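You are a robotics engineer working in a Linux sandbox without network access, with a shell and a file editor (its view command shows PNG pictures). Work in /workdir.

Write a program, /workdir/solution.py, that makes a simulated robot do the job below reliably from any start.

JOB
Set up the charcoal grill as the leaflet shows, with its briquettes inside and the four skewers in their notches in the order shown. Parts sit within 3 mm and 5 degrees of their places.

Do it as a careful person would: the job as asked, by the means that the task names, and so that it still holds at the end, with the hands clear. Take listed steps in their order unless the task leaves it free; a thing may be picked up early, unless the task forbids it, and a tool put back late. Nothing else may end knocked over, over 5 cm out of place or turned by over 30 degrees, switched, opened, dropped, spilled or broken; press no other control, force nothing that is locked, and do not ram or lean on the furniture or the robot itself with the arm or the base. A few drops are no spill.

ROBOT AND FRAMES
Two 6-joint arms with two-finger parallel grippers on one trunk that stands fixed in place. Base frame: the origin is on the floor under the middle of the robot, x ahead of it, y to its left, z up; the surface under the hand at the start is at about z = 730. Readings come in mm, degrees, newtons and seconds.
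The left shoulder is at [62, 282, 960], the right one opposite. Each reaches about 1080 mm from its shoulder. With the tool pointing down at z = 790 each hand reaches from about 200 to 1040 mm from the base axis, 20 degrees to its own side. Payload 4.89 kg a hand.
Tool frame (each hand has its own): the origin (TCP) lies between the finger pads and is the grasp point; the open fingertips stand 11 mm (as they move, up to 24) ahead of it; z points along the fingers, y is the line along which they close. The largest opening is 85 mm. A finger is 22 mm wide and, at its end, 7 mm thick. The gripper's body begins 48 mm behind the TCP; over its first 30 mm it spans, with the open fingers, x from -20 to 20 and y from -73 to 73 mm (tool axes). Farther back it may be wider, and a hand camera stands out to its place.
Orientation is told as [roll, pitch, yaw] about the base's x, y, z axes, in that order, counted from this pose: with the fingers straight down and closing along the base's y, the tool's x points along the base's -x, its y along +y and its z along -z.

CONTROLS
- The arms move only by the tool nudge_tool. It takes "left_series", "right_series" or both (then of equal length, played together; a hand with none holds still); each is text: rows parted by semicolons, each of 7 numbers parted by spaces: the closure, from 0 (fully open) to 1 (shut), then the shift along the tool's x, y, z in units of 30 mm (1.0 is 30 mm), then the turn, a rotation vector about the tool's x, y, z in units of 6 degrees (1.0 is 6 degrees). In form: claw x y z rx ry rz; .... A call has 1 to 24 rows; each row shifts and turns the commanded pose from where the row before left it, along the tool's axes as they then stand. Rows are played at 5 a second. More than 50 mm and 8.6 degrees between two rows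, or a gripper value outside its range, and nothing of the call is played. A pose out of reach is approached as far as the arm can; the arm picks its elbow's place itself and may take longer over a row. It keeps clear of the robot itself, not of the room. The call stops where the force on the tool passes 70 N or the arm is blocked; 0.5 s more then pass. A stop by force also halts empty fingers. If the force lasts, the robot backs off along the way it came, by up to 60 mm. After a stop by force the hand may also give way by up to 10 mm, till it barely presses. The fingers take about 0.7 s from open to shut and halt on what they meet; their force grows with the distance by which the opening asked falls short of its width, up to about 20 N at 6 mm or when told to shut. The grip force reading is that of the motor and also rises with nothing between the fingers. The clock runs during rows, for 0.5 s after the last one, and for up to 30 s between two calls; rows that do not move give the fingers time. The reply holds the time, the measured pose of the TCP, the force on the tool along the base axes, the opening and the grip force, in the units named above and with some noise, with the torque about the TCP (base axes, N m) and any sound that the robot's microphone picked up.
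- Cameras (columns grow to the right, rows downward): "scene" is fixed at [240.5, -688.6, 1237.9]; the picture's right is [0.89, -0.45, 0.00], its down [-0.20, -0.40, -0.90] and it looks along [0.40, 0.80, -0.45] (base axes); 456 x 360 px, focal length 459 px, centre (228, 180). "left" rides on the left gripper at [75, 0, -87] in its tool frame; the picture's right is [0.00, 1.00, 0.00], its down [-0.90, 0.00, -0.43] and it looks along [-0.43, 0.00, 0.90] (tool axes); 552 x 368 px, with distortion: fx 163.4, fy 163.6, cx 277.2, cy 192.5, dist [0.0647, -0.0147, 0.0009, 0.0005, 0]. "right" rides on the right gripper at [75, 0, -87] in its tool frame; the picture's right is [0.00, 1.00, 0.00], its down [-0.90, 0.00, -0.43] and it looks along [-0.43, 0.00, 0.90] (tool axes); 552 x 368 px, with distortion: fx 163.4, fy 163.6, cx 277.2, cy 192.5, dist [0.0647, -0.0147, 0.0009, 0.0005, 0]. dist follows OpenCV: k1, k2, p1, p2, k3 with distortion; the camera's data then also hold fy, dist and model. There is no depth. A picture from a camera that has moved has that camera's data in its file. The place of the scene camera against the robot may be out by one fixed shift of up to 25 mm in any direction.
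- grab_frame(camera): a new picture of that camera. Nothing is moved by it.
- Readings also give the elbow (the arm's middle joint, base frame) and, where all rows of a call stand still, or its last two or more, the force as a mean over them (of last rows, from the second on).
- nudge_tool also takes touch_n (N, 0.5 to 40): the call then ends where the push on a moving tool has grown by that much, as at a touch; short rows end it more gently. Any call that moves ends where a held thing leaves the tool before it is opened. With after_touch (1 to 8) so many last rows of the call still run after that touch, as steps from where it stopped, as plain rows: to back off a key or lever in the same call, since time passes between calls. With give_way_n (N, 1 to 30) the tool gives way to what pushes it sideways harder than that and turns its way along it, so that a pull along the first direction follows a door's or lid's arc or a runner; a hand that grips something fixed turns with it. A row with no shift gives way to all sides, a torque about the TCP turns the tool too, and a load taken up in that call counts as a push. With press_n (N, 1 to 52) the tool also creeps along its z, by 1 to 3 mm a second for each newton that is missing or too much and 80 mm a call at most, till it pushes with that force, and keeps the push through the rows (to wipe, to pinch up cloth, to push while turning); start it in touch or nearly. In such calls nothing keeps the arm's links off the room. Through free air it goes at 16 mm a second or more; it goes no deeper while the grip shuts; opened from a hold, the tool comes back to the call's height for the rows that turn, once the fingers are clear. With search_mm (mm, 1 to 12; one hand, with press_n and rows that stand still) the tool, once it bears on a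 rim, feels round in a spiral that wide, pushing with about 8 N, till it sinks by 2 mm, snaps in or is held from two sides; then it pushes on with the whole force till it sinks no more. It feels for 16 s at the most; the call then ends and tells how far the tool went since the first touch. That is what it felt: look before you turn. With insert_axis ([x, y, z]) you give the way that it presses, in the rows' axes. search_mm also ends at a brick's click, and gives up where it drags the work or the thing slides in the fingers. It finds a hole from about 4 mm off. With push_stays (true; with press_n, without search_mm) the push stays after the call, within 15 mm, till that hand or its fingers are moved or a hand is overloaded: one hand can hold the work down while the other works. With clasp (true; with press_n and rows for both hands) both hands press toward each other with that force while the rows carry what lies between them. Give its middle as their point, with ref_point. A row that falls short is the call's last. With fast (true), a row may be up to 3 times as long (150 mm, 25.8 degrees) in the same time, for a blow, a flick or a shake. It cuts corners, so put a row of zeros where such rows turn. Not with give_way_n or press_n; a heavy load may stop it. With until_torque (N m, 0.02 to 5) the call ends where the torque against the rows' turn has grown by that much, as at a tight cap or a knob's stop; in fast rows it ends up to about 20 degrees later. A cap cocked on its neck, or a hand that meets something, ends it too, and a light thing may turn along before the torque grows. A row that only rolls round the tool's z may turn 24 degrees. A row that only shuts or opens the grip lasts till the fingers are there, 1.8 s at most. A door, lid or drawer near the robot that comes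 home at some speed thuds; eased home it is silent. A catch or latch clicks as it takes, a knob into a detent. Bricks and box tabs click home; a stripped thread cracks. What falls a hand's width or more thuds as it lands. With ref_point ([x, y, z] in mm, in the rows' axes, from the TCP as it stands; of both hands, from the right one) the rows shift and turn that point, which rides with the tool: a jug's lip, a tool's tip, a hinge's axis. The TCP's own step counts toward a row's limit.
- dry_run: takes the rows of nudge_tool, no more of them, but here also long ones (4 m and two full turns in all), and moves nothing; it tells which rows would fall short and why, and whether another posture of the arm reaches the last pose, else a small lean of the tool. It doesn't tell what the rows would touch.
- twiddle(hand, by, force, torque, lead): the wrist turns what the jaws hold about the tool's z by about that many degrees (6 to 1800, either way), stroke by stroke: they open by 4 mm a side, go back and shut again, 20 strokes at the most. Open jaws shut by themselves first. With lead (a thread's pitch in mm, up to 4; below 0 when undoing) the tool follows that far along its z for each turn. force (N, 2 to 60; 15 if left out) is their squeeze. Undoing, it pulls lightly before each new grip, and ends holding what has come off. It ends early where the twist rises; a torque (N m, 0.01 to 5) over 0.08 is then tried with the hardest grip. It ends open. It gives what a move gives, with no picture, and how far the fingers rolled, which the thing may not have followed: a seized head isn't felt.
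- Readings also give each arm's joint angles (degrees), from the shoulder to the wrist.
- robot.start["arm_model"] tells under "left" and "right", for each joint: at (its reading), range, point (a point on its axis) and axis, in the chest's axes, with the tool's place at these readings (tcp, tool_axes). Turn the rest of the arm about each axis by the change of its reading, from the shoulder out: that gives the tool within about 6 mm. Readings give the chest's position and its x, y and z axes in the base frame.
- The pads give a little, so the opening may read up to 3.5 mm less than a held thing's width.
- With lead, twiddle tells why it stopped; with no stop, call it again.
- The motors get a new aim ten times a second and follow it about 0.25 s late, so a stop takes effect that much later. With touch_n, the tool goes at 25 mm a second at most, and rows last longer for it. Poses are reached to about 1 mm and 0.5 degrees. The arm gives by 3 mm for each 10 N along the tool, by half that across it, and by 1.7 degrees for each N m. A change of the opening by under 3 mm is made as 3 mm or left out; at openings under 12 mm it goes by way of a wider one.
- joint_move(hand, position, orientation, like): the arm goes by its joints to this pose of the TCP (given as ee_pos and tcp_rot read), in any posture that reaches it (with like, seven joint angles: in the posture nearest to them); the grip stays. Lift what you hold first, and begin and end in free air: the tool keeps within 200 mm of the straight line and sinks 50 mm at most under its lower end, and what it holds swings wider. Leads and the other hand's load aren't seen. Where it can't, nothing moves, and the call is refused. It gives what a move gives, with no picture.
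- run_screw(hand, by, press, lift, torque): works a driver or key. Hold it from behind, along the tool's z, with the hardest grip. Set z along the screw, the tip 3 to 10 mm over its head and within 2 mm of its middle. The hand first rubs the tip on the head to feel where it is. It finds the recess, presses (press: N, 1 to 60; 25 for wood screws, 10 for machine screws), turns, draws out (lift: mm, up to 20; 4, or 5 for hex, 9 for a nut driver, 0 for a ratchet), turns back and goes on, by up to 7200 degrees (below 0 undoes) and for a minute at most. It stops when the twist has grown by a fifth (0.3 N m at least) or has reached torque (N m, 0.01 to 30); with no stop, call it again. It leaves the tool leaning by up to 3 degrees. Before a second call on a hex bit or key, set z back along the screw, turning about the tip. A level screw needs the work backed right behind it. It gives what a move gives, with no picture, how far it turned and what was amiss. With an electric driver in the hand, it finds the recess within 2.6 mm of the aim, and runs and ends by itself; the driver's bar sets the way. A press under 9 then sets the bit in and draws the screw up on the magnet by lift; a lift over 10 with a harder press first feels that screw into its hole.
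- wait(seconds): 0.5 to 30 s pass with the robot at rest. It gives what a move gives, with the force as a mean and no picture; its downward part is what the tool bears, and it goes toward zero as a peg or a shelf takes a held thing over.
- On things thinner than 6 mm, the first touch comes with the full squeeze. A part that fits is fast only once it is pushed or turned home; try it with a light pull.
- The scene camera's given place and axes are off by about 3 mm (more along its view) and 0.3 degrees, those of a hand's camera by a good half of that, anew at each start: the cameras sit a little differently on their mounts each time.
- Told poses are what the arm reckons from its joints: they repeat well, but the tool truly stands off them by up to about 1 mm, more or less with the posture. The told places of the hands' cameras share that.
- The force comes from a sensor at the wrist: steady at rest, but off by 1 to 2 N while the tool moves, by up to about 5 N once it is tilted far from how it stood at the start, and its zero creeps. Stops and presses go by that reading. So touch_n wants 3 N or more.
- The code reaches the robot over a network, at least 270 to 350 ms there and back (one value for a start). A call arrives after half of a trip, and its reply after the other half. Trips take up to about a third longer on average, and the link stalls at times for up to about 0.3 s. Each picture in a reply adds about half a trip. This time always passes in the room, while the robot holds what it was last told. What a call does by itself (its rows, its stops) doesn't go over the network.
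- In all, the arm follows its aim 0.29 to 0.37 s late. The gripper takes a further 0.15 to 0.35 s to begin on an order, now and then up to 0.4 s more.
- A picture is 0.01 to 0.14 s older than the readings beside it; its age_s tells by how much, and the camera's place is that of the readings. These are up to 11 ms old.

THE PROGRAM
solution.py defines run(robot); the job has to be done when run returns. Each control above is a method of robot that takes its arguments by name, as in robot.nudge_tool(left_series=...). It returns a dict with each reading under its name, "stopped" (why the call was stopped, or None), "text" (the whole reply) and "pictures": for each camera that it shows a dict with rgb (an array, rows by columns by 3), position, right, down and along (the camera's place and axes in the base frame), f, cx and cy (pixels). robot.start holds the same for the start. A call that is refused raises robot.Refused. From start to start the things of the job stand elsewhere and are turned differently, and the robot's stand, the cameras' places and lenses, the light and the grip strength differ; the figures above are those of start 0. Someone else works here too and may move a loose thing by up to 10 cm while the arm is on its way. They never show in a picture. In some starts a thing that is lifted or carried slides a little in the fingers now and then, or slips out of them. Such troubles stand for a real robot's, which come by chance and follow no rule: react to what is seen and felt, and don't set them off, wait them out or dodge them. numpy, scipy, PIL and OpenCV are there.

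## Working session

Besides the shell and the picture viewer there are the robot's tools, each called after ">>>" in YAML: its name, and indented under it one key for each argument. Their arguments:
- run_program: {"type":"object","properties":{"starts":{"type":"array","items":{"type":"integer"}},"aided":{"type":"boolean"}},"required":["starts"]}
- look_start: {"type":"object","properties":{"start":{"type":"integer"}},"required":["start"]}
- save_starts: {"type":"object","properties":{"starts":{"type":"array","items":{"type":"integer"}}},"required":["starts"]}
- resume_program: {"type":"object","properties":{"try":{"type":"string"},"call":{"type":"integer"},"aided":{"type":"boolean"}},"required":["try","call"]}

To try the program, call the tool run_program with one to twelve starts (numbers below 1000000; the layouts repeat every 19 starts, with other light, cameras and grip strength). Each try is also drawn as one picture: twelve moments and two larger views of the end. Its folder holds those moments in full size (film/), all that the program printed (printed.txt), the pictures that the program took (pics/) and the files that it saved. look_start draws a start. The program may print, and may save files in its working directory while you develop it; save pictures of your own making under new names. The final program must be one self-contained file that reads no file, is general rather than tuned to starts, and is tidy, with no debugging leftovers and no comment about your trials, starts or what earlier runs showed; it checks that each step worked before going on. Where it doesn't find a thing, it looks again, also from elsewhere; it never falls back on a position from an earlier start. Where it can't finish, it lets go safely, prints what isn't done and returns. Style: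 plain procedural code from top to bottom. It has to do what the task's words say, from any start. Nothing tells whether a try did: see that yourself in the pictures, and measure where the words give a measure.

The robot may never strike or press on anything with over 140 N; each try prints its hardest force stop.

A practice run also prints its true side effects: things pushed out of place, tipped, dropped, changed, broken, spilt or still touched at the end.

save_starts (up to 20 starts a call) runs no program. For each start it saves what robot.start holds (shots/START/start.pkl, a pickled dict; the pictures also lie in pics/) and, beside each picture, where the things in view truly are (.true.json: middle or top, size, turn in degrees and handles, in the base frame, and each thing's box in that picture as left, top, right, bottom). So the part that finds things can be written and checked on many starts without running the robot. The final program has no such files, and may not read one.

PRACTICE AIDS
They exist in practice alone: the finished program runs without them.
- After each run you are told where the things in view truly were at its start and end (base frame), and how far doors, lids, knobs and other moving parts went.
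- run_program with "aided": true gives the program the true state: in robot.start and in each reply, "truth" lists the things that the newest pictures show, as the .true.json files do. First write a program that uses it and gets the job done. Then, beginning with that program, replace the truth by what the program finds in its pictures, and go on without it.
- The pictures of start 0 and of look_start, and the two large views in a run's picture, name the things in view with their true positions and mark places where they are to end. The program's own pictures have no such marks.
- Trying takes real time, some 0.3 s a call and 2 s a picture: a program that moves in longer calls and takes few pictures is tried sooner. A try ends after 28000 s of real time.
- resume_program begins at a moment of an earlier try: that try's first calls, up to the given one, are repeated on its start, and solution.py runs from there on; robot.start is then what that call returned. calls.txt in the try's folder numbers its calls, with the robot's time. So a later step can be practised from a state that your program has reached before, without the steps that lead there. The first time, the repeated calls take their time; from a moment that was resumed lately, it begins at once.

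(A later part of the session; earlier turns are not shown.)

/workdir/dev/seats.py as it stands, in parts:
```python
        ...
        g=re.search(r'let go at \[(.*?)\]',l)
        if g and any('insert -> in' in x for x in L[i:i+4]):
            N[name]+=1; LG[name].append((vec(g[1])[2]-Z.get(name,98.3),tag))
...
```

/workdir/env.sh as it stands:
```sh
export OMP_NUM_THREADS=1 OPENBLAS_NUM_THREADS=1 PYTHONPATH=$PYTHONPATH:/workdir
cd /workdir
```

>>> run_program:
  starts: [1004,1020,1021,1022,1023,1024,1025,1026,1027,1028]
  aided: true

```text
start 1004: the program ran to its end; ended at 480 s after 187 calls; force stops 0; side effects: none; picture: runs/039_start1004/film.png
truly, at the start (base frame, mm): grill base middle [669.0, 100.0, 781.0], turned -89.0 degrees; ash pan middle [610.0, 321.0, 739.0], turned 103.0 degrees; fire grate middle [741.0, 364.0, 740.0], turned -88.0 degrees; charcoal briquette middle [827.0, 403.0, 742.0], turned -47.0 degrees; charcoal briquette middle [897.0, 318.0, 742.0], turned -173.0 degrees; charcoal briquette middle [624.0, 495.0, 742.0], turned 134.0 degrees; charcoal briquette middle [930.0, 504.0, 742.0], turned 91.0 degrees; charcoal briquette middle [829.0, 480.0, 742.0], turned -78.0 degrees; long clay wall middle [831.0, 95.0, 773.0], turned -94.0 degrees; short clay wall middle [795.0, 158.0, 773.0], turned -94.0 degrees; long clay wall middle [871.0, 92.0, 773.0], turned -94.0 degrees; short clay wall middle [787.0, 38.0, 773.0], turned -94.0 degrees; notched rail middle [777.0, -193.0, 739.0], turned -89.0 degrees; notched rail middle [958.0, -159.0, 739.0], turned -74.0 degrees; tomato skewer middle [641.0, -227.0, 758.0], turned -73.0 degrees; shallot skewer middle [604.0, -108.0, 758.0], turned -73.0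 degrees
truly, at the end (base frame, mm): grill base middle [669.0, 100.0, 781.0], turned -89.0 degrees; ash pan middle [670.0, 99.0, 759.0], turned 91.0 degrees; fire grate middle [669.0, 98.0, 772.0], turned -89.0 degrees; charcoal briquette middle [827.0, 403.0, 742.0], turned -47.0 degrees; charcoal briquette middle [897.0, 318.0, 742.0], turned -173.0 degrees; charcoal briquette middle [624.0, 495.0, 742.0], turned 134.0 degrees; charcoal briquette middle [930.0, 504.0, 742.0], turned 91.0 degrees; charcoal briquette middle [829.0, 480.0, 742.0], turned -78.0 degrees; long clay wall middle [831.0, 95.0, 773.0], turned -94.0 degrees; short clay wall middle [795.0, 158.0, 773.0], turned -94.0 degrees; long clay wall middle [871.0, 92.0, 773.0], turned -94.0 degrees; short clay wall middle [787.0, 38.0, 773.0], turned -94.0 degrees; notched rail middle [777.0, -193.0, 739.0], turned -89.0 degrees; notched rail middle [958.0, -159.0, 739.0], turned -74.0 degrees; tomato skewer middle [641.0, -227.0, 758.0], turned -73.0 degrees; shallot skewer middle [604.0, -108.0, 758.0], turned -73.0 degrees

start 1020: the program ran to its end; ended at 805 s after 317 calls; force stops 0; side effects: none; picture: runs/039_start1020/film.png
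truly, at the start (base frame, mm): grill base middle [613.0, 122.0, 781.0], turned -91.0 degrees; ash pan middle [541.0, 299.0, 739.0], turned -177.0 degrees; fire grate middle [659.0, 463.0, 740.0], turned 175.0 degrees; charcoal briquette middle [496.0, 208.0, 742.0], turned -81.0 degrees; charcoal briquette middle [883.0, 511.0, 742.0], turned 119.0 degrees; charcoal briquette middle [755.0, 316.0, 742.0], turned 59.0 degrees; charcoal briquette middle [884.0, 321.0, 742.0], turned 164.0 degrees; charcoal briquette middle [678.0, 302.0, 742.0], turned -120.0 degrees; long clay wall middle [805.0, 95.0, 773.0], turned -87.0 degrees; short clay wall middle [761.0, 152.0, 773.0], turned -87.0 degrees; long clay wall middle [845.0, 97.0, 773.0], turned -87.0 degrees; short clay wall middle [769.0, 32.0, 773.0], turned -87.0 degrees; notched rail middle [742.0, -183.0, 739.0], turned -87.0 degrees; notched rail middle [816.0, -227.0, 739.0], turned -98.0 degrees; tomato skewer middle [563.0, -192.0, 758.0], turned -96.0 degrees; shallot skewer middle [577.0, -68.0, 758.0], turned -96.0 degrees
truly, at the end (base frame, mm): grill base middle [613.0, 122.0, 781.0], turned -91.0 degrees; ash pan middle [613.0, 121.0, 759.0], turned 89.0 degrees; fire grate middle [612.0, 119.0, 772.0], turned 89.0 degrees; charcoal briquette middle [496.0, 208.0, 742.0], turned -81.0 degrees; charcoal briquette middle [883.0, 511.0, 742.0], turned 119.0 degrees; charcoal briquette middle [755.0, 316.0, 742.0], turned 59.0 degrees; charcoal briquette middle [884.0, 321.0, 742.0], turned 164.0 degrees; charcoal briquette middle [678.0, 302.0, 742.0], turned -120.0 degrees; long clay wall middle [805.0, 95.0, 773.0], turned -87.0 degrees; short clay wall middle [761.0, 152.0, 773.0], turned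 -87.0 degrees; long clay wall middle [845.0, 97.0, 773.0], turned -87.0 degrees; short clay wall middle [769.0, 32.0, 773.0], turned -87.0 degrees; notched rail middle [742.0, -183.0, 739.0], turned -87.0 degrees; notched rail middle [816.0, -227.0, 739.0], turned -98.0 degrees; tomato skewer middle [563.0, -192.0, 758.0], turned -96.0 degrees; shallot skewer middle [577.0, -68.0, 758.0], turned -96.0 degrees

start 1021: the program ran to its end; ended at 274 s after 118 calls; force stops 0; side effects: none; picture: runs/039_start1021/film.png
truly, at the start (base frame, mm): grill base middle [501.0, 163.0, 781.0], turned -93.0 degrees; ash pan middle [401.0, 444.0, 739.0], turned -100.0 degrees; fire grate middle [565.0, 399.0, 740.0], turned -89.0 degrees; charcoal briquette middle [758.0, 188.0, 742.0], turned 143.0 degrees; charcoal briquette middle [665.0, 457.0, 742.0], turned 15.0 degrees; charcoal briquette middle [553.0, 539.0, 742.0], turned 164.0 degrees; charcoal briquette middle [710.0, 355.0, 742.0], turned 152.0 degrees; charcoal briquette middle [737.0, 478.0, 742.0], turned -117.0 degrees; long clay wall middle [656.0, 171.0, 773.0], turned -91.0 degrees; short clay wall middle [617.0, 232.0, 773.0], turned -91.0 degrees; long clay wall middle [696.0, 171.0, 773.0], turned -91.0 degrees; short clay wall middle [616.0, 112.0, 773.0], turned -91.0 degrees; notched rail middle [632.0, -137.0, 739.0], turned -89.0 degrees; notched rail middle [729.0, -113.0, 739.0], turned -72.0 degrees; tomato skewer middle [475.0, -170.0, 758.0], turned -69.0 degrees; shallot skewer middle [430.0, -55.0, 758.0], turned -69.0 degrees
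truly, at the end (base frame, mm): grill base middle [501.0, 163.0, 781.0], turned -93.0 degrees; ash pan middle [500.0, 164.0, 759.0], turned -93.0 degrees; fire grate middle [501.0, 162.0, 772.0], turned -93.0 degrees; charcoal briquette middle [758.0, 188.0, 742.0], turned 143.0 degrees; charcoal briquette middle [665.0, 457.0, 742.0], turned 15.0 degrees; charcoal briquette middle [553.0, 539.0, 742.0], turned 164.0 degrees; charcoal briquette middle [710.0, 355.0, 742.0], turned 152.0 degrees; charcoal briquette middle [737.0, 478.0, 742.0], turned -117.0 degrees; long clay wall middle [656.0, 171.0, 773.0], turned -91.0 degrees; short clay wall middle [617.0, 232.0, 773.0], turned -91.0 degrees; long clay wall middle [696.0, 171.0, 773.0], turned -91.0 degrees; short clay wall middle [616.0, 112.0, 773.0], turned -91.0 degrees; notched rail middle [632.0, -137.0, 739.0], turned -89.0 degrees; notched rail middle [729.0, -113.0, 739.0], turned -72.0 degrees; tomato skewer middle [475.0, -170.0, 758.0], turned -69.0 degrees; shallot skewer middle [430.0, -55.0, 758.0], turned -69.0 degrees

start 1022: the program ran to its end; ended at 290 s after 123 calls; force stops 0; side effects: none; picture: runs/039_start1022/film.png
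truly, at the start (base frame, mm): grill base middle [586.0, 317.0, 781.0], turned -87.0 degrees; ash pan middle [545.0, 554.0, 739.0], turned -77.0 degrees; fire grate middle [697.0, 542.0, 740.0], turned -102.0 degrees; charcoal briquette middle [801.0, 496.0, 742.0], turned 86.0 degrees; charcoal briquette middle [725.0, 724.0, 742.0], turned 133.0 degrees; charcoal briquette middle [868.0, 538.0, 742.0], turned -12.0 degrees; charcoal briquette middle [594.0, 719.0, 742.0], turned -61.0 degrees; charcoal briquette middle [900.0, 700.0, 742.0], turned 167.0 degrees; long clay wall middle [761.0, 287.0, 773.0], turned -94.0 degrees; short clay wall middle [725.0, 350.0, 773.0], turned -94.0 degrees; long clay wall middle [801.0, 284.0, 773.0], turned -94.0 degrees; short clay wall middle [717.0, 230.0, 773.0], turned -94.0 degrees; notched rail middle [846.0, -5.0, 739.0], turned 168.0 degrees; notched rail middle [869.0, 176.0, 739.0], turned 93.0 degrees; tomato skewer middle [573.0, 23.0, 758.0], turned -93.0 degrees; shallot skewer middle [580.0, 147.0, 758.0], turned -93.0 degrees
truly, at the end (base frame, mm): grill base middle [586.0, 317.0, 781.0], turned -87.0 degrees; ash pan middle [586.0, 316.0, 759.0], turned -87.0 degrees; fire grate middle [586.0, 317.0, 772.0], turned -87.0 degrees; charcoal briquette middle [801.0, 496.0, 742.0], turned 86.0 degrees; charcoal briquette middle [725.0, 724.0, 742.0], turned 133.0 degrees; charcoal briquette middle [868.0, 538.0, 742.0], turned -12.0 degrees; charcoal briquette middle [594.0, 719.0, 742.0], turned -61.0 degrees; charcoal briquette middle [900.0, 700.0, 742.0], turned 167.0 degrees; long clay wall middle [761.0, 287.0, 773.0], turned -94.0 degrees; short clay wall middle [725.0, 350.0, 773.0], turned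 -94.0 degrees; long clay wall middle [801.0, 284.0, 773.0], turned -94.0 degrees; short clay wall middle [717.0, 230.0, 773.0], turned -94.0 degrees; notched rail middle [846.0, -5.0, 739.0], turned 168.0 degrees; notched rail middle [869.0, 176.0, 739.0], turned 93.0 degrees; tomato skewer middle [573.0, 23.0, 758.0], turned -93.0 degrees; shallot skewer middle [580.0, 147.0, 758.0], turned -93.0 degrees

start 1023: the program ran to its end; ended at 348 s after 144 calls; force stops 0; side effects: none; picture: runs/039_start1023/film.png
truly, at the start (base frame, mm): grill base middle [669.0, 100.0, 781.0], turned -89.0 degrees; ash pan middle [610.0, 321.0, 739.0], turned 103.0 degrees; fire grate middle [741.0, 364.0, 740.0], turned -88.0 degrees; charcoal briquette middle [827.0, 403.0, 742.0], turned -47.0 degrees; charcoal briquette middle [897.0, 318.0, 742.0], turned -173.0 degrees; charcoal briquette middle [624.0, 495.0, 742.0], turned 134.0 degrees; charcoal briquette middle [930.0, 504.0, 742.0], turned 91.0 degrees; charcoal briquette middle [829.0, 480.0, 742.0], turned -78.0 degrees; long clay wall middle [831.0, 95.0, 773.0], turned -94.0 degrees; short clay wall middle [795.0, 158.0, 773.0], turned -94.0 degrees; long clay wall middle [871.0, 92.0, 773.0], turned -94.0 degrees; short clay wall middle [787.0, 38.0, 773.0], turned -94.0 degrees; notched rail middle [777.0, -193.0, 739.0], turned -89.0 degrees; notched rail middle [958.0, -159.0, 739.0], turned -74.0 degrees; tomato skewer middle [641.0, -227.0, 758.0], turned -73.0 degrees; shallot skewer middle [604.0, -108.0, 758.0], turned -73.0 degrees
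truly, at the end (base frame, mm): grill base middle [669.0, 100.0, 781.0], turned -89.0 degrees; ash pan middle [670.0, 99.0, 759.0], turned 91.0 degrees; fire grate middle [669.0, 98.0, 772.0], turned -89.0 degrees; charcoal briquette middle [827.0, 403.0, 742.0], turned -47.0 degrees; charcoal briquette middle [897.0, 318.0, 742.0], turned -173.0 degrees; charcoal briquette middle [624.0, 495.0, 742.0], turned 134.0 degrees; charcoal briquette middle [930.0, 504.0, 742.0], turned 91.0 degrees; charcoal briquette middle [829.0, 480.0, 742.0], turned -78.0 degrees; long clay wall middle [831.0, 95.0, 773.0], turned -94.0 degrees; short clay wall middle [795.0, 158.0, 773.0], turned -94.0 degrees; long clay wall middle [871.0, 92.0, 773.0], turned -94.0 degrees; short clay wall middle [787.0, 38.0, 773.0], turned -94.0 degrees; notched rail middle [777.0, -193.0, 739.0], turned -89.0 degrees; notched rail middle [958.0, -159.0, 739.0], turned -74.0 degrees; tomato skewer middle [641.0, -227.0, 758.0], turned -73.0 degrees; shallot skewer middle [604.0, -108.0, 758.0], turned -73.0 degrees

start 1024: the program ran to its end; ended at 335 s after 133 calls; force stops 0; side effects: none; picture: runs/039_start1024/film.png
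truly, at the start (base frame, mm): grill base middle [670.0, 107.0, 781.0], turned -89.0 degrees; ash pan middle [597.0, 405.0, 739.0], turned 75.0 degrees; fire grate middle [803.0, 499.0, 740.0], turned 151.0 degrees; charcoal briquette middle [710.0, 341.0, 742.0], turned -71.0 degrees; charcoal briquette middle [817.0, 326.0, 742.0], turned -126.0 degrees; charcoal briquette middle [700.0, 265.0, 742.0], turned -108.0 degrees; charcoal briquette middle [886.0, 350.0, 742.0], turned -174.0 degrees; charcoal briquette middle [916.0, 168.0, 742.0], turned -176.0 degrees; long clay wall middle [825.0, 110.0, 773.0], turned -90.0 degrees; short clay wall middle [785.0, 170.0, 773.0], turned -90.0 degrees; long clay wall middle [865.0, 110.0, 773.0], turned -90.0 degrees; short clay wall middle [785.0, 50.0, 773.0], turned -90.0 degrees; notched rail middle [785.0, -145.0, 739.0], turned -90.0 degrees; notched rail middle [852.0, -174.0, 739.0], turned -84.0 degrees; tomato skewer middle [671.0, -193.0, 758.0], turned -92.0 degrees; shallot skewer middle [675.0, -69.0, 758.0], turned -92.0 degrees
truly, at the end (base frame, mm): grill base middle [670.0, 107.0, 781.0], turned -89.0 degrees; ash pan middle [669.0, 108.0, 759.0], turned 92.0 degrees; fire grate middle [670.0, 107.0, 772.0], turned 92.0 degrees; charcoal briquette middle [710.0, 341.0, 742.0], turned -71.0 degrees; charcoal briquette middle [817.0, 326.0, 742.0], turned -126.0 degrees; charcoal briquette middle [700.0, 265.0, 742.0], turned -108.0 degrees; charcoal briquette middle [886.0, 350.0, 742.0], turned -174.0 degrees; charcoal briquette middle [916.0, 168.0, 742.0], turned -176.0 degrees; long clay wall middle [825.0, 110.0, 773.0], turned -90.0 degrees; short clay wall middle [785.0, 170.0, 773.0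], turned -90.0 degrees; long clay wall middle [865.0, 110.0, 773.0], turned -90.0 degrees; short clay wall middle [785.0, 50.0, 773.0], turned -90.0 degrees; notched rail middle [785.0, -145.0, 739.0], turned -90.0 degrees; notched rail middle [852.0, -174.0, 739.0], turned -84.0 degrees; tomato skewer middle [671.0, -193.0, 758.0], turned -92.0 degrees; shallot skewer middle [675.0, -69.0, 758.0], turned -92.0 degrees

start 1025: the program ran to its end; ended at 309 s after 126 calls; force stops 0; side effects: none; picture: runs/039_start1025/film.png
truly, at the start (base frame, mm): grill base middle [655.0, 216.0, 781.0], turned -77.0 degrees; ash pan middle [605.0, 445.0, 739.0], turned -90.0 degrees; fire grate middle [773.0, 473.0, 740.0], turned -115.0 degrees; charcoal briquette middle [515.0, 401.0, 742.0], turned 95.0 degrees; charcoal briquette middle [893.0, 452.0, 742.0], turned 47.0 degrees; charcoal briquette middle [536.0, 584.0, 742.0], turned -27.0 degrees; charcoal briquette middle [608.0, 607.0, 742.0], turned -67.0 degrees; charcoal briquette middle [820.0, 642.0, 742.0], turned -146.0 degrees; long clay wall middle [859.0, 199.0, 773.0], turned -100.0 degrees; short clay wall middle [831.0, 266.0, 773.0], turned -100.0 degrees; long clay wall middle [899.0, 192.0, 773.0], turned -100.0 degrees; short clay wall middle [809.0, 147.0, 773.0], turned -100.0 degrees; notched rail middle [768.0, -55.0, 739.0], turned -85.0 degrees; notched rail middle [880.0, -86.0, 739.0], turned -103.0 degrees; tomato skewer middle [596.0, -116.0, 758.0], turned -96.0 degrees; shallot skewer middle [609.0, 7.0, 758.0], turned -96.0 degrees
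truly, at the end (base frame, mm): grill base middle [655.0, 216.0, 781.0], turned -77.0 degrees; ash pan middle [656.0, 215.0, 759.0], turned -77.0 degrees; fire grate middle [655.0, 216.0, 772.0], turned -77.0 degrees; charcoal briquette middle [515.0, 401.0, 742.0], turned 95.0 degrees; charcoal briquette middle [893.0, 452.0, 742.0], turned 47.0 degrees; charcoal briquette middle [536.0, 584.0, 742.0], turned -27.0 degrees; charcoal briquette middle [608.0, 607.0, 742.0], turned -67.0 degrees; charcoal briquette middle [820.0, 642.0, 742.0], turned -146.0 degrees; long clay wall middle [859.0, 199.0, 773.0], turned -100.0 degrees; short clay wall middle [831.0, 266.0, 773.0], turned -100.0 degrees; long clay wall middle [899.0, 192.0, 773.0], turned -100.0 degrees; short clay wall middle [809.0, 147.0, 773.0], turned -100.0 degrees; notched rail middle [768.0, -55.0, 739.0], turned -85.0 degrees; notched rail middle [880.0, -86.0, 739.0], turned -103.0 degrees; tomato skewer middle [596.0, -116.0, 758.0], turned -96.0 degrees; shallot skewer middle [609.0, 7.0, 758.0], turned -96.0 degrees

start 1026: the program ran to its end; ended at 366 s after 148 calls; force stops 0; side effects: none; picture: runs/039_start1026/film.png
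truly, at the start (base frame, mm): grill base middle [573.0, 102.0, 781.0], turned -92.0 degrees; ash pan middle [435.0, 304.0, 739.0], turned 95.0 degrees; fire grate middle [583.0, 450.0, 740.0], turned 67.0 degrees; charcoal briquette middle [647.0, -148.0, 742.0], turned 74.0 degrees; charcoal briquette middle [755.0, 392.0, 742.0], turned 50.0 degrees; charcoal briquette middle [861.0, 439.0, 742.0], turned 138.0 degrees; charcoal briquette middle [791.0, 266.0, 742.0], turned 122.0 degrees; charcoal briquette middle [548.0, 268.0, 742.0], turned -115.0 degrees; long clay wall middle [725.0, 110.0, 773.0], turned -90.0 degrees; short clay wall middle [685.0, 170.0, 773.0], turned -90.0 degrees; long clay wall middle [765.0, 110.0, 773.0], turned -90.0 degrees; short clay wall middle [685.0, 50.0, 773.0], turned -90.0 degrees; notched rail middle [823.0, -93.0, 739.0], turned -97.0 degrees; notched rail middle [748.0, -230.0, 739.0], turned -94.0 degrees; tomato skewer middle [510.0, -230.0, 758.0], turned -77.0 degrees; shallot skewer middle [483.0, -109.0, 758.0], turned -77.0 degrees
truly, at the end (base frame, mm): grill base middle [573.0, 102.0, 781.0], turned -92.0 degrees; ash pan middle [574.0, 101.0, 759.0], turned 88.0 degrees; fire grate middle [573.0, 102.0, 772.0], turned 88.0 degrees; charcoal briquette middle [647.0, -148.0, 742.0], turned 74.0 degrees; charcoal briquette middle [755.0, 392.0, 742.0], turned 50.0 degrees; charcoal briquette middle [861.0, 439.0, 742.0], turned 138.0 degrees; charcoal briquette middle [791.0, 266.0, 742.0], turned 122.0 degrees; charcoal briquette middle [548.0, 268.0, 742.0], turned -115.0 degrees; long clay wall middle [725.0, 110.0, 773.0], turned -90.0 degrees; short clay wall middle [685.0, 170.0, 773.0], turned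 -90.0 degrees; long clay wall middle [765.0, 110.0, 773.0], turned -90.0 degrees; short clay wall middle [685.0, 50.0, 773.0], turned -90.0 degrees; notched rail middle [823.0, -93.0, 739.0], turned -97.0 degrees; notched rail middle [748.0, -230.0, 739.0], turned -94.0 degrees; tomato skewer middle [510.0, -230.0, 758.0], turned -77.0 degrees; shallot skewer middle [483.0, -109.0, 758.0], turned -77.0 degrees

start 1027: the program ran to its end; ended at 367 s after 152 calls; force stops 0; side effects: none; picture: runs/039_start1027/film.png
truly, at the start (base frame, mm): grill base middle [524.0, 126.0, 781.0], turned -94.0 degrees; ash pan middle [388.0, 311.0, 739.0], turned -88.0 degrees; fire grate middle [524.0, 391.0, 740.0], turned -116.0 degrees; charcoal briquette middle [679.0, 447.0, 742.0], turned -2.0 degrees; charcoal briquette middle [842.0, 513.0, 742.0], turned 119.0 degrees; charcoal briquette middle [689.0, 334.0, 742.0], turned 142.0 degrees; charcoal briquette middle [721.0, 261.0, 742.0], turned 90.0 degrees; charcoal briquette middle [783.0, 151.0, 742.0], turned 114.0 degrees; long clay wall middle [675.0, 110.0, 773.0], turned -90.0 degrees; short clay wall middle [635.0, 170.0, 773.0], turned -90.0 degrees; long clay wall middle [715.0, 110.0, 773.0], turned -90.0 degrees; short clay wall middle [635.0, 50.0, 773.0], turned -90.0 degrees; notched rail middle [634.0, -149.0, 739.0], turned -91.0 degrees; notched rail middle [689.0, -178.0, 739.0], turned -82.0 degrees; tomato skewer middle [495.0, -229.0, 758.0], turned -75.0 degrees; shallot skewer middle [463.0, -109.0, 758.0], turned -75.0 degrees
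truly, at the end (base frame, mm): grill base middle [524.0, 126.0, 781.0], turned -94.0 degrees; ash pan middle [524.0, 127.0, 759.0], turned -94.0 degrees; fire grate middle [524.0, 128.0, 772.0], turned -94.0 degrees; charcoal briquette middle [679.0, 447.0, 742.0], turned -2.0 degrees; charcoal briquette middle [842.0, 513.0, 742.0], turned 119.0 degrees; charcoal briquette middle [689.0, 334.0, 742.0], turned 142.0 degrees; charcoal briquette middle [721.0, 261.0, 742.0], turned 90.0 degrees; charcoal briquette middle [783.0, 151.0, 742.0], turned 114.0 degrees; long clay wall middle [675.0, 110.0, 773.0], turned -90.0 degrees; short clay wall middle [635.0, 170.0, 773.0], turned -90.0 degrees; long clay wall middle [715.0, 110.0, 773.0], turned -90.0 degrees; short clay wall middle [635.0, 50.0, 773.0], turned -90.0 degrees; notched rail middle [634.0, -149.0, 739.0], turned -91.0 degrees; notched rail middle [689.0, -178.0, 739.0], turned -82.0 degrees; tomato skewer middle [495.0, -229.0, 758.0], turned -75.0 degrees; shallot skewer middle [463.0, -109.0, 758.0], turned -75.0 degrees

start 1028: the program ran to its end; ended at 433 s after 192 calls; force stops 0; side effects: none; picture: runs/039_start1028/film.png
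truly, at the start (base frame, mm): grill base middle [563.0, 195.0, 781.0], turned -85.0 degrees; ash pan middle [477.0, 429.0, 739.0], turned -124.0 degrees; fire grate middle [617.0, 527.0, 740.0], turned -95.0 degrees; charcoal briquette middle [438.0, 274.0, 742.0], turned 33.0 degrees; charcoal briquette middle [880.0, 508.0, 742.0], turned -155.0 degrees; charcoal briquette middle [614.0, 388.0, 742.0], turned 42.0 degrees; charcoal briquette middle [820.0, 490.0, 742.0], turned 16.0 degrees; charcoal briquette middle [723.0, 477.0, 742.0], turned 67.0 degrees; long clay wall middle [752.0, 239.0, 773.0], turned -72.0 degrees; short clay wall middle [696.0, 284.0, 773.0], turned -72.0 degrees; long clay wall middle [791.0, 251.0, 773.0], turned -72.0 degrees; short clay wall middle [732.0, 169.0, 773.0], turned -72.0 degrees; notched rail middle [699.0, -111.0, 739.0], turned -79.0 degrees; notched rail middle [854.0, -139.0, 739.0], turned 88.0 degrees; tomato skewer middle [540.0, -151.0, 758.0], turned -64.0 degrees; shallot skewer middle [486.0, -40.0, 758.0], turned -64.0 degrees
truly, at the end (base frame, mm): grill base middle [563.0, 195.0, 781.0], turned -85.0 degrees; ash pan middle [563.0, 195.0, 759.0], turned -85.0 degrees; fire grate middle [564.0, 196.0, 772.0], turned -85.0 degrees; charcoal briquette middle [438.0, 274.0, 742.0], turned 33.0 degrees; charcoal briquette middle [880.0, 508.0, 742.0], turned -155.0 degrees; charcoal briquette middle [614.0, 388.0, 742.0], turned 42.0 degrees; charcoal briquette middle [820.0, 490.0, 742.0], turned 16.0 degrees; charcoal briquette middle [723.0, 477.0, 742.0], turned 67.0 degrees; long clay wall middle [752.0, 239.0, 773.0], turned -72.0 degrees; short clay wall middle [696.0, 284.0, 773.0], turned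 -72.0 degrees; long clay wall middle [791.0, 251.0, 773.0], turned -72.0 degrees; short clay wall middle [732.0, 169.0, 773.0], turned -72.0 degrees; notched rail middle [699.0, -111.0, 739.0], turned -79.0 degrees; notched rail middle [854.0, -139.0, 739.0], turned 88.0 degrees; tomato skewer middle [540.0, -151.0, 758.0], turned -64.0 degrees; shallot skewer middle [486.0, -40.0, 758.0], turned -64.0 degrees
```

```bash
cd /workdir && . ./env.sh; for s in 1004 1020 1021 1022 1023 1024 1025 1026 1027 1028; do echo "--- $s"; grep -E "CASE|BLIND|==== plan|insert ->|let go at|TOUCH|SLIP|left the tool|TAKE STOCK|pick_up -> False|judge1 grate.*" runs/039_start$s/log.txt | grep -v "judge1" | sed -E 's/==== plan (\w+).*/PLAN \1/; s/call (left|right) .*touch_n.: ([0-9]+)\} \[.*, ([0-9.]+)\] F.*/t\2@\3/; s/let go at \[(\S+ \S+ \S+).*/LG \1/; s/!! TAKE STOCK (\w+).*/STOCK \1/; s/^\[[0-9]+ [0-9]+s\] *//; s/insert -> /=/' | tr '\n' '|' | cut -c1-1100; echo; done
```

```text
--- 1004
PLAN pan|call left {} [610.4, 320.0, 778.6] F [0.1, -0.2, 0.5] w 65.6 stopped in row 5 (left hand): the held thing left the tool; the commanded pose is now the measured one |LG 220.7 55.5 27.2|STOCK pan|PLAN pan|!! CASE {'on': True, 'off': (5, 0, 0), 'blind': True}|t5@776.0|LG 0.6 -0.8 23.7|=in|!! SEATED BLIND ERR [5.9 -0.4 -3.5] -0.1 tilt 2/0.2|PLAN grate|call left {} [740.6, 363.5, 780.0] F [0.2, 0.3, 1.0] w 64.8 stopped in row 5 (left hand): the held thing left the tool; the commanded pose is now the measured one |LG 264.2 -75.2 28.|STOCK grate|PLAN grate|t5@788.3|t7@786.8|=blocked|t6@752.2|LG 244.7 -6.6 0.2|PLAN pan|t5@771.3|LG 0.8 -0.7 20.|=in|PLAN grate|t9@784.2|LG -1.5 -0.8 31.8|=in|STOCK base|

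--- 1020
PLAN pan|!! CASE {'on': True, 'off': (-5.5, 0, 0), 'blind': True}|t5@774.7|LG -1. -1.7 22.4|=in|!! SEATED BLIND ERR [-5.6 -1.3 -3.5] 0.2 tilt 2/0.0|PLAN grate|t5@804.0|t7@805.2|=blocked|t6@770.4|LG 343.2 -42.1 3.4|PLAN pan|pick_up -> False|PLAN pan|t5@772.9|LG -0.5 -1.6 21.1|=in|PLAN grate|t9@804.9|t11@801.3|=blocked|t6@770.7|LG 343. -43.2 3.2|STOCK base|PLAN grate|call left {} [645.3, 368.6, 898.3] F [-0.3, 0.8, -0.7] w 0.0 stopped in row 7 (left hand): the held thing left the tool; the commanded pose is now the measured one ['heard: thud']|LG 250.4 -30.5 130.8|STOCK grate|PLAN grate|t11@787.4|t11@787.2|=blocked|t6@752.7|LG 275.9 54.2 0.5|STOCK base|PLAN pan|call left {} [612.8, 125.3, 880.7] F [0.2, 0.5, -0.1] w 65.6 stopped in row 6 (left hand): the held thing left the tool; the commanded pose is now the measured one |LG 3.4 -0.6 129.3|STOCK pan|PLAN pan|call left {} [613.2, 126.8, 804.6] F [0.3, 0.4, 0.0] w 56.3 stopped in row 5 (left hand): the held thing left the tool; the commanded pose is now the measured one |LG 4.8 -2.5 53.1|STOCK pan|PLAN pan|t5@771.6|LG -1.6 0.3 20.3|=in|

--- 1021
PLAN pan|!! CASE {'on': True, 'off': (0, -4.5, 0), 'blind': True}|t5@779.3|t7@778.8|=blocked|t6@751.9|LG 273.8 117. 0.4|PLAN pan|pick_up -> False|PLAN pan|t9@777.4|LG 0.4 -0.3 19.9|=in|PLAN grate|t5@784.0|LG -0.6 -0.7 31.9|=in|STOCK base|

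--- 1022
PLAN pan|!! CASE {'on': True, 'off': (0, 4.5, 0), 'blind': False}|t5@775.2|t7@774.9|=blocked|t6@750.3|LG 239. 30.9 -1.4|PLAN pan|LG -1.5 -1.6 20.2|=in|PLAN grate|t5@784.6|LG -0.7 -0.4 32.8|=in|STOCK base|

--- 1023
PLAN pan|!! CASE {'on': True, 'off': (5, 0, 0), 'blind': True}|t5@774.3|LG 0.5 -1. 23.|=in|!! SEATED BLIND ERR [6.5 -0.4 -3.5] -0.0 tilt 2/0.1|PLAN grate|t5@787.6|t7@787.6|=blocked|t6@753.1|LG 263. -75.2 -0.2|PLAN pan|LG 0.3 -0.7 19.7|=in|PLAN grate|LG -2. -1.4 32.3|=in|STOCK base|

--- 1024
PLAN pan|STOCK pan|pick_up -> False|PLAN pan|!! CASE {'on': True, 'off': (0, -4.5, 0), 'blind': True}|t5@780.5|t7@780.4|=blocked|t6@753.4|LG 308. 114.1 0.4|PLAN pan|LG 0.6 0.3 19.5|=in|PLAN grate|t5@799.6|LG -0.4 -0.2 32.5|=in|STOCK base|

--- 1025
PLAN pan|!! CASE {'on': True, 'off': (0, 4.5, 0), 'blind': False}|t5@775.8|t7@775.7|=blocked|t6@751.3|LG 235.3 -2.5 0.6|PLAN pan|pick_up -> False|PLAN pan|LG -0.8 -1.7 20.4|=in|PLAN grate|t5@784.7|LG -0.1 -0.9 32.2|=in|STOCK base|

--- 1026
PLAN pan|!! CASE {'on': True, 'off': (0, 4.5, 0), 'blind': False}|t5@775.5|t7@775.2|=blocked|t6@750.7|LG 196.4 145.3 0.9|PLAN pan|t9@770.6|LG -1.6 -0.1 20.5|=in|PLAN grate|call left {} [582.8, 448.3, 785.4] F [-0.1, 0.8, -0.6] w 24.8 stopped in row 1 (left hand): the held thing left the tool; the commanded pose is now the measured one |LG 348.2 2.1 31.8|STOCK grate|PLAN grate|t5@786.3|LG 0.3 -0.4 32.2|=in|STOCK base|

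--- 1027
PLAN pan|!! CASE {'on': True, 'off': (-5.5, 0, 0), 'blind': True}|t5@779.4|t7@773.6|LG -0. -0.5 22.9|=in|!! SEATED BLIND ERR [-5.4 -0.4 -3.7] 0.3 tilt 2/0.1|PLAN grate|t5@790.3|t7@790.1|=blocked|t6@752.6|LG 262.6 15.9 -0.3|PLAN pan|pick_up -> False|PLAN pan|t7@770.9|LG -1.2 0.5 20.1|=in|PLAN grate|t9@784.9|LG 2.1 0.3 32.8|=in|STOCK base|

--- 1028
PLAN pan|!! CASE {'on': True, 'off': (4.5, 0, 0), 'blind': True}|t5@774.3|LG 1.5 0.2 22.9|=in|!! SEATED BLIND ERR [4.7 -0.5 -3.4] -0.0 tilt 2/0.1|PLAN grate|t5@789.0|t7@788.5|=blocked|LG 327.3 -81.4 1.1|PLAN pan|pick_up -> False|PLAN pan|t5@773.0|t7@773.1|=blocked|t6@773.1|LG -9.2 0.6 22.4|PLAN pan|t9@772.8|LG -3. 1.7 19.9|=in|PLAN grate|t9@787.7|LG 2.7 -1.2 32.9|=in|STOCK base|
```

```bash
cd /workdir && . ./env.sh && awk '/==== plan grate/{n++} n>=1' runs/039_start1020/log.txt | grep -vE "^\S+ \S+     fit (grate|pan) d|judge4|look left|locate" | cut -c1-200 | head -110
```

```text
[54 132s] ==== plan grate [659.2 462.7 730.1 0.1 -0. -5.1] left across 34 tilts 16 16 to [0. 0. 180.] 7.7
[57 142s]   judge1 grate d [-0.2 1.3 -0.1 0.1 -0. 0. ] 0.85 0.90 ERR [0. 1. -0.1] -0.1 tilt 0/0.1 
[59 145s]   judge1 grate d [0.3 -0. -0.1 0.2 0. 0. ] 0.92 0.86 ERR [0.3 1. -0.2] -0.1 tilt 0/0.2 
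[64 157s]  pick_up -> True
[65 157s]   HELD grate True d [-0.2 0.7 0.1 -0.2 0.4 -0.2] w 33.9 F 25.1 nominal ERR [0.7 -0.1 -0.2] -0.1 tilt 0/0.6
[67 163s]   HELD grate True d [-0.1 0.6 0.2 -0.1 0.4 -0.2] w 33.9 F 24.5 nominal ERR [0.1 -0.7 -0.6] 0.4 tilt 0/0.6
[67 163s]     fit base d [-0.2 -1. -0.7 -0. 0. 0.1] 0.74 ERR [-0.6 0.2 -0.1] 0.3 tilt 0/0.0
[70 171s]   HELD grate True d [-0.1 0.6 0.2 0. 0.4 -0.1] w 33.9 F 24.7 nominal ERR [-0. -0.8 -0.7] 0.4 tilt 1/0.3
[70 171s]     fit base d [0.1 0.1 -0.4 -0. 0. 0. ] 0.80 ERR [-0.5 0.3 0.2] 0.3 tilt 0/0.0
[72 173s]    call left {'touch_n': 5} [606.7, 122.2, 804.0] F [-0.1, 0.6, -3.1] w 33.9 TOUCH 8 
[74 178s]   HELD grate True d [-0.1 0.5 0.2 0.2 0.4 -0.1] w 33.9 F 24.5 nominal ERR [-0.2 -0.2 -0. ] 0.3 tilt 0/0.6
[74 178s]     fit base d [0.1 -0.2 -0.3 -0. -0. -0. ] 0.79 ERR [-0.4 0.1 0.3] 0.3 tilt 0/0.0
[76 180s]   HELD grate True d [-0.1 0.5 0.2 0.1 0.4 -0.1] w 33.9 F 24.8 nominal ERR [0. -0.4 0. ] 0.3 tilt 0/0.6
[76 180s]     fit base d [-0. -0. -0.4 -0. -0. -0. ] 0.79 ERR [-0.4 0.1 0.2] 0.3 tilt 0/0.0
[78 182s]    call left {'touch_n': 7} [607.1, 121.1, 805.2] F [0.2, 0.8, -2.0] w 33.9 TOUCH 9 
[79 187s]  insert -> blocked
[82 198s]    call left {'touch_n': 6} [659.1, 458.3, 770.4] F [0.0, 0.8, -2.6] w 33.9 TOUCH 11 
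[82 201s]  let go at [343.2 -42.1 3.4 0.2 0.5 -94.4] F [0.0, 0.8, -2.6]
[85 208s]  set_down -> None
[85 208s] ==== plan pan [612.9 121.6 749.6 0. 0. -90.7] left across 76 tilts 0 0 to [-0. 0. 180.] 3.5
[88 218s]   judge1 pan d [4.6 -0.7 0.2 0.1 -0.4 0.1] 0.81 1.00 ERR [0.9 -0.8 -0.9] 0.4 tilt 2/0.7 
[90 221s]   judge1 pan d [3.7 0. -0.5 0. -0.2 -0.1] 0.82 0.99 ERR [4.6 -0.7 -1.6] 0.2 tilt 2/0.6 
[90 221s]  pick_up -> False
[90 221s] ==== plan pan [612.1 113.3 751.5 -0.4 -0.5 -90.8] left across 76 tilts 1 0 to [-0. 0. 180.] 3.6
[92 224s]   judge1 pan d [-3.4 -0.1 0.2 0.1 -0.4 0.1] 0.77 1.00 ERR [1.2 -0.9 -1. ] 0.3 tilt 2/0.7 
[94 227s]   judge1 pan d [3.4 0.1 -0.7 0.1 -0.1 -0.1] 0.80 0.96 ERR [4.7 -0.7 -1.8] 0.2 tilt 2/0.5 
[99 239s]  pick_up -> True
[100 239s]   HELD pan True d [0.8 0.1 0.3 0. -0.4 -0.2] w 76.2 F 24.2 nominal ERR [4.7 -0.7 -1. ] -0.1 tilt 2/0.4
[102 242s]   HELD pan True d [0.9 0. 0.1 0. -0.5 -0.1] w 76.2 F 24.7 nominal ERR [4.2 -0.2 -0.4] -0.5 tilt 2/3.3
[102 242s]     fit base d [-0.3 1.7 -0.2 0.1 0.1 -0.1] 0.62 ERR [-0.7 1.6 0.4] 0.2 tilt 0/0.1
[105 250s]   HELD pan True d [0.7 0. -0.3 0. 0. 0.1] w 76.2 F 24.0 nominal ERR [4.5 -1. -1.5] 0.5 tilt 10/3.7
[105 250s]     fit base d [0. -0.8 -0.1 -0.1 0.1 0. ] 0.68 ERR [-0.6 1. 0.5] 0.2 tilt 0/0.2
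[110 258s]    call left {'touch_n': 5} [613.5, 121.5, 772.9] F [0.6, 1.0, 0.2] w 76.2 TOUCH 3 
[110 259s]  let go at [-0.5 -1.6 21.1 0.2 0.3 -180. ] F [0.6, 1.0, 0.2]
[113 266s]  insert -> in
[114 266s]     fit base d [0. 0.5 -0.4 0. -0.1 -0. ] 0.81 ERR [-0.7 1.4 0.2] 0.2 tilt 0/0.1
[114 266s]   judge1 pan d [-3.7 1.1 2.1 2.3 1.1 -0.2] 0.89 1.00 ERR [1.2 -1.7 -1.3] 0.0 tilt 2/2.5 
[114 266s] ==== plan grate [659.4 464. 729.9 0.2 0. -5.1] left across 34 tilts 16 16 to [0. 0. 180.] 7.7
[117 276s]   judge1 grate d [0.2 1.7 0. 0. -0. -0.2] 0.88 0.91 ERR [0.7 0.7 -0.1] -0.3 tilt 0/0.3 
[119 279s]   judge1 grate d [0.2 -0.1 0.2 0.2 -0. -0. ] 0.93 0.87 ERR [0.9 0.6 0. ] -0.3 tilt 0/0.4 
[124 291s]  pick_up -> True
[125 291s]   HELD grate True d [-0.1 0.7 -0. -0.4 0.3 -0.2] w 33.9 F 24.8 nominal ERR [0.5 0.2 -0.1] 0.1 tilt 0/0.6
[127 297s]   HELD grate True d [0. 0.6 0. -0.3 0.2 -0.2] w 33.9 F 24.6 nominal ERR [0.2 0. -0.7] 0.5 tilt 0/0.6
[127 297s]     fit base d [0.1 -1.4 -0.7 0. -0. 0.1] 0.77 ERR [-0.5 0. -0.1] 0.3 tilt 0/0.0
[130 305s]   HELD grate True d [-0. 0.5 0. -0.2 0.2 -0.2] w 33.9 F 24.9 nominal ERR [-0.3 -0.3 -0.6] 0.5 tilt 1/0.1
[130 305s]     fit base d [0.3 0.3 -0.5 0. -0. -0. ] 0.78 ERR [-0.3 0.3 0.1] 0.3 tilt 0/0.0
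[132 307s]    call left {'touch_n': 9} [607.1, 120.3, 804.9] F [-0.2, 0.6, -1.7] w 33.9 TOUCH 10 
[134 312s]   HELD grate True d [0. 0.5 0. -0.2 0.2 -0.2] w 33.9 F 24.9 nominal ERR [-0.1 -0.4 -0.1] 0.0 tilt 0/0.5
[134 312s]     fit base d [-0.3 -0.1 -0.2 -0. -0. 0. ] 0.78 ERR [-0.5 0.2 0.4] 0.3 tilt 0/0.0
[136 314s]   HELD grate True d [0. 0.5 0. -0.1 0.2 -0.2] w 33.9 F 24.9 nominal ERR [0.6 -0.5 -0. ] -0.4 tilt 1/0.0
[136 314s]     fit base d [0. 0.1 -0.1 -0.1 -0. -0. ] 0.77 ERR [-0.5 0.4 0.5] 0.3 tilt 0/0.1
[138 317s]    call left {'touch_n': 11} [606.9, 123.4, 801.3] F [-0.2, 0.3, -2.2] w 34.6 TOUCH 12 
[139 322s]  insert -> blocked
[142 333s]    call left {'touch_n': 6} [659.5, 458.2, 770.7] F [-0.7, 0.5, -2.8] w 33.9 TOUCH 10 
[142 336s]  let go at [343. -43.2 3.2 -0.3 -0. -94.5] F [-0.7, 0.5, -2.8]
[145 342s]  set_down -> None
[145 342s] !! TAKE STOCK base [612.7 121.5 729.9 -0.1 -0. 89.3]
[155 373s]     fit base d [0.8 0.6 -0.1 0. 0.1 -0.2] 0.62 ERR [0.4 0.9 0.5] 0.1 tilt 0/0.1
[155 373s] !! STOCK -> base [612. 122.3 729.9 0. 0.1 89.1] ERR [0.4 0.9 0.5] 0.1 tilt 0/0.1
[155 373s] ==== plan grate [659.9 465.5 730.1 0.4 0. -5.3] left across 34 tilts 16 16 to [0. 0. 180.] 7.7
[157 380s]   judge1 grate d [0.6 -0.7 -0.1 0. -0. 0. ] 0.86 0.90 ERR [0.4 0.7 -0.1] -0.2 tilt 0/0.4 
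[159 383s]   judge1 grate d [-0.2 -0.2 -0.3 -0.1 0. -0. ] 0.93 0.87 ERR [0.3 0.6 -0.3] -0.3 tilt 0/0.3 
[164 394s]  pick_up -> True
[165 394s]   HELD grate True d [-0.1 0.5 -0.2 -0.1 0.1 0. ] w 33.9 F 25.0 nominal ERR [-0. 0.5 0.3] -0.3 tilt 0/0.4
[166 394s]    call left {} [645.3, 368.6, 898.3] F [-0.3, 0.8, -0.7] w 0.0 stopped in row 7 (left hand): the held thing left the tool; the commanded pose is now the measured one ['heard: thud']
[166 397s]  let go at [250.4 -30.5 130.8 -3. 0.6 -116.7] F [-0.3, 0.8, -0.7]
[168 402s] !! TAKE STOCK grate [646.7 372.3 730. -3. 0.6 -27.6]
[179 434s]  LOCATED grate 1.06 [652.4 410.5 730.2 -0. 0. -22.4] ERR [-1.7 -0.1 0.1] -0.4 tilt 0/0.0
[179 434s] !! STOCK -> grate [652.4 410.5 730.2 -0. 0. -22.4] ERR [-1.7 -0.1 0.1] -0.4 tilt 0/0.0
[179 434s] ==== plan grate [652.4 410.5 730.2 -0. 0. -22.4] left across 74.8 tilts 0 0 to [0. 0. 180.] 4.1
[182 454s]   judge1 grate d [1.4 -0.5 -0. -0. -0.1 -0.1] 0.89 0.90 ERR [-0.3 -0.7 0.1] -0.5 tilt 0/0.1 
[184 457s]   judge1 grate d [-0. 0.3 -0.4 0. -0. -0. ] 0.88 0.87 ERR [-0.3 -0.4 -0.3] -0.5 tilt 0/0.0 
[189 469s]  pick_up -> True
[190 469s]   HELD grate True d [-0.1 -0.1 -0.5 0. -0. -0. ] w 74.9 F 25.3 nominal ERR [0.5 0.2 0.2] -0.5 tilt 0/0.3
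[192 474s]   HELD grate True d [0. -0.1 -0.4 0. -0.1 -0. ] w 74.9 F 24.9 nominal ERR [0.3 -1. 0.5] 0.3 tilt 0/0.1
[192 474s]     fit base d [-1. 0.2 -0.3 -0.1 0. 0.2] 0.79 ERR [-0.7 1.3 0.3] 0.2 tilt 0/0.1
[195 481s]   HELD grate True d [-0.1 -0.1 -0.3 0. -0.1 -0. ] w 74.9 F 24.5 nominal ERR [0.5 -1.2 0.2] 0.3 tilt 0/0.1
[195 481s]     fit base d [-0.2 -0.2 -0.1 -0.2 0.2 -0. ] 0.75 ERR [-0.7 1.1 0.5] 0.2 tilt 0/0.3
[197 484s]    call left {'touch_n': 11} [613.5, 121.1, 787.4] F [-0.3, 0.5, -0.7] w 74.9 TOUCH 13 
[199 489s]   HELD grate True d [0.2 -0.1 -0.5 0. 0.8 -0. ] w 74.9 F 24.7 nominal ERR [0.4 -0.3 0.4] -0.1 tilt 2/0.1
[199 489s]     fit base d [0.1 0. -0. -0.1 0.1 -0. ] 0.73 ERR [-0.6 1.1 0.6] 0.2 tilt 0/0.2
[201 492s]   HELD grate True d [0.2 -0.1 -0.4 -0. 0.8 -0.1] w 74.9 F 24.8 nominal ERR [0.3 -1.2 0.2] 0.4 tilt 1/1.3
[201 492s]     fit base d [0.2 0.3 -0.3 -0.1 0.1 0. ] 0.73 ERR [-0.5 1.3 0.3] 0.2 tilt 0/0.1
[203 494s]    call left {'touch_n': 11} [611.8, 121.5, 787.2] F [0.0, 0.4, -2.6] w 74.9 TOUCH 13 
[204 500s]  insert -> blocked
[207 511s]    call left {'touch_n': 6} [561.0, 398.8, 752.7] F [-0.8, 0.2, -0.4] w 74.9 TOUCH 11 
[207 514s]  let go at [275.9 54.2 0.5 -0.2 -0.6 -134.8] F [-0.8, 0.2, -0.4]
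[210 520s]  set_down -> None
[210 520s] !! TAKE STOCK base [611.7 121.5 729.7 -0.1 0.1 89.2]
[219 546s]     fit base d [0.6 -0.6 -0.2 0. 0. -0.1] 0.62 ERR [0.1 0.7 0.4] 0.1 tilt 0/0.0
[219 546s] !! STOCK -> base [612.3 122.1 729.8 0. 0. 89.1] ERR [0.1 0.7 0.4] 0.1 tilt 0/0.0
[219 546s] ==== plan pan [612.3 122.1 749.8 -0. -0. -90.9] left across 76 tilts 0 0 to [0. 0. 180.] 3.5
[222 558s]   judge1 pan d [-3.3 -0.3 -0.2 0.1 0.2 0.2] 0.90 1.00 ERR [0.6 -1. -2.2] 0.3 tilt 2/0.6 
[224 561s]   judge1 pan d [-0.4 0.2 0.3 0.1 0.2 0.2] 0.75 0.99 ERR [0.2 -0.9 -1.7] 0.5 tilt 2/0.5 
[229 570s]    call left {} [612.8, 125.3, 880.7] F [0.2, 0.5, -0.1] w 65.6 stopped in row 6 (left hand): the held thing left the tool; the commanded pose is now the measured one 
[229 572s]  let go at [3.4 -0.6 129.3 0.6 0.5 -179.5] F [0.2, 0.5, -0.1]
[231 577s] !! TAKE STOCK pan [613. 125.5 730. 0.6 0.5 -90.4]
[240 601s]     fit base d [0.4 0. 0. 0.1 0. -0.1] 0.61 ERR [0.5 0.7 0.6] -0.0 tilt 0/0.1
[240 601s]  LOCATED pan 0.86 [616. 128.2 757. 4. 1.5 -89.3] ERR [-1. -0.5 1.9] -0.3 tilt 4/4.3
[240 601s] !! STOCK -> pan [616. 128.2 757. 4. 1.5 -89.3] ERR [-1. -0.5 1.9] -0.3 tilt 4/4.3
[240 601s] ==== plan pan [616. 128.2 757. 4. 1.5 -89.3] left across 76 tilts 4 0 to [-0. 0. 180.] 3.8
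[243 624s]   judge1 pan d [1.2 -0.6 -2. 0.1 0.1 -0.1] 0.86 0.97 ERR [0.2 -1. -0. ] -0.4 tilt 4/4.5 
[245 627s]   judge1 pan d [-0.2 -0.2 -2.2 0.1 -0.2 0. ] 0.73 0.85 ERR [-0.1 -1.1 -0.2] -0.4 tilt 4/4.3 
[249 634s]    call left {} [613.2, 126.8, 804.6] F [0.3, 0.4, 0.0] w 56.3 stopped in row 5 (left hand): the held thing left the tool; the commanded pose is now the measured one 
[249 636s]  let go at [4.8 -2.5 53.1 4.8 1.4 -178.5] F [0.3, 0.4, 0.0]
[252 643s] !! TAKE STOCK pan [615. 127.3 730. 4.7 1.4 -89.5]
[261 667s]     fit base d [-0.5 -0.2 -0.1 0.1 -0.1 0.1] 0.63 ERR [-0. 0.5 0.5] 0.1 tilt 0/0.1
[261 667s]  LOCATED pan 0.87 [615.1 127.8 755.5 3.2 0.6 -89.5] ERR [-0.7 -0.4 0.4] -0.5 tilt 4/3.3
[261 667s] !! STOCK -> pan [615.1 127.8 755.5 3.2 0.6 -89.5] ERR [-0.7 -0.4 0.4] -0.5 tilt 4/3.3
[261 667s] ==== plan pan [615.1 127.8 755.5 3.2 0.6 -89.5] left across 76 tilts 3 0 to [0. 0. 180.] 3.8
```

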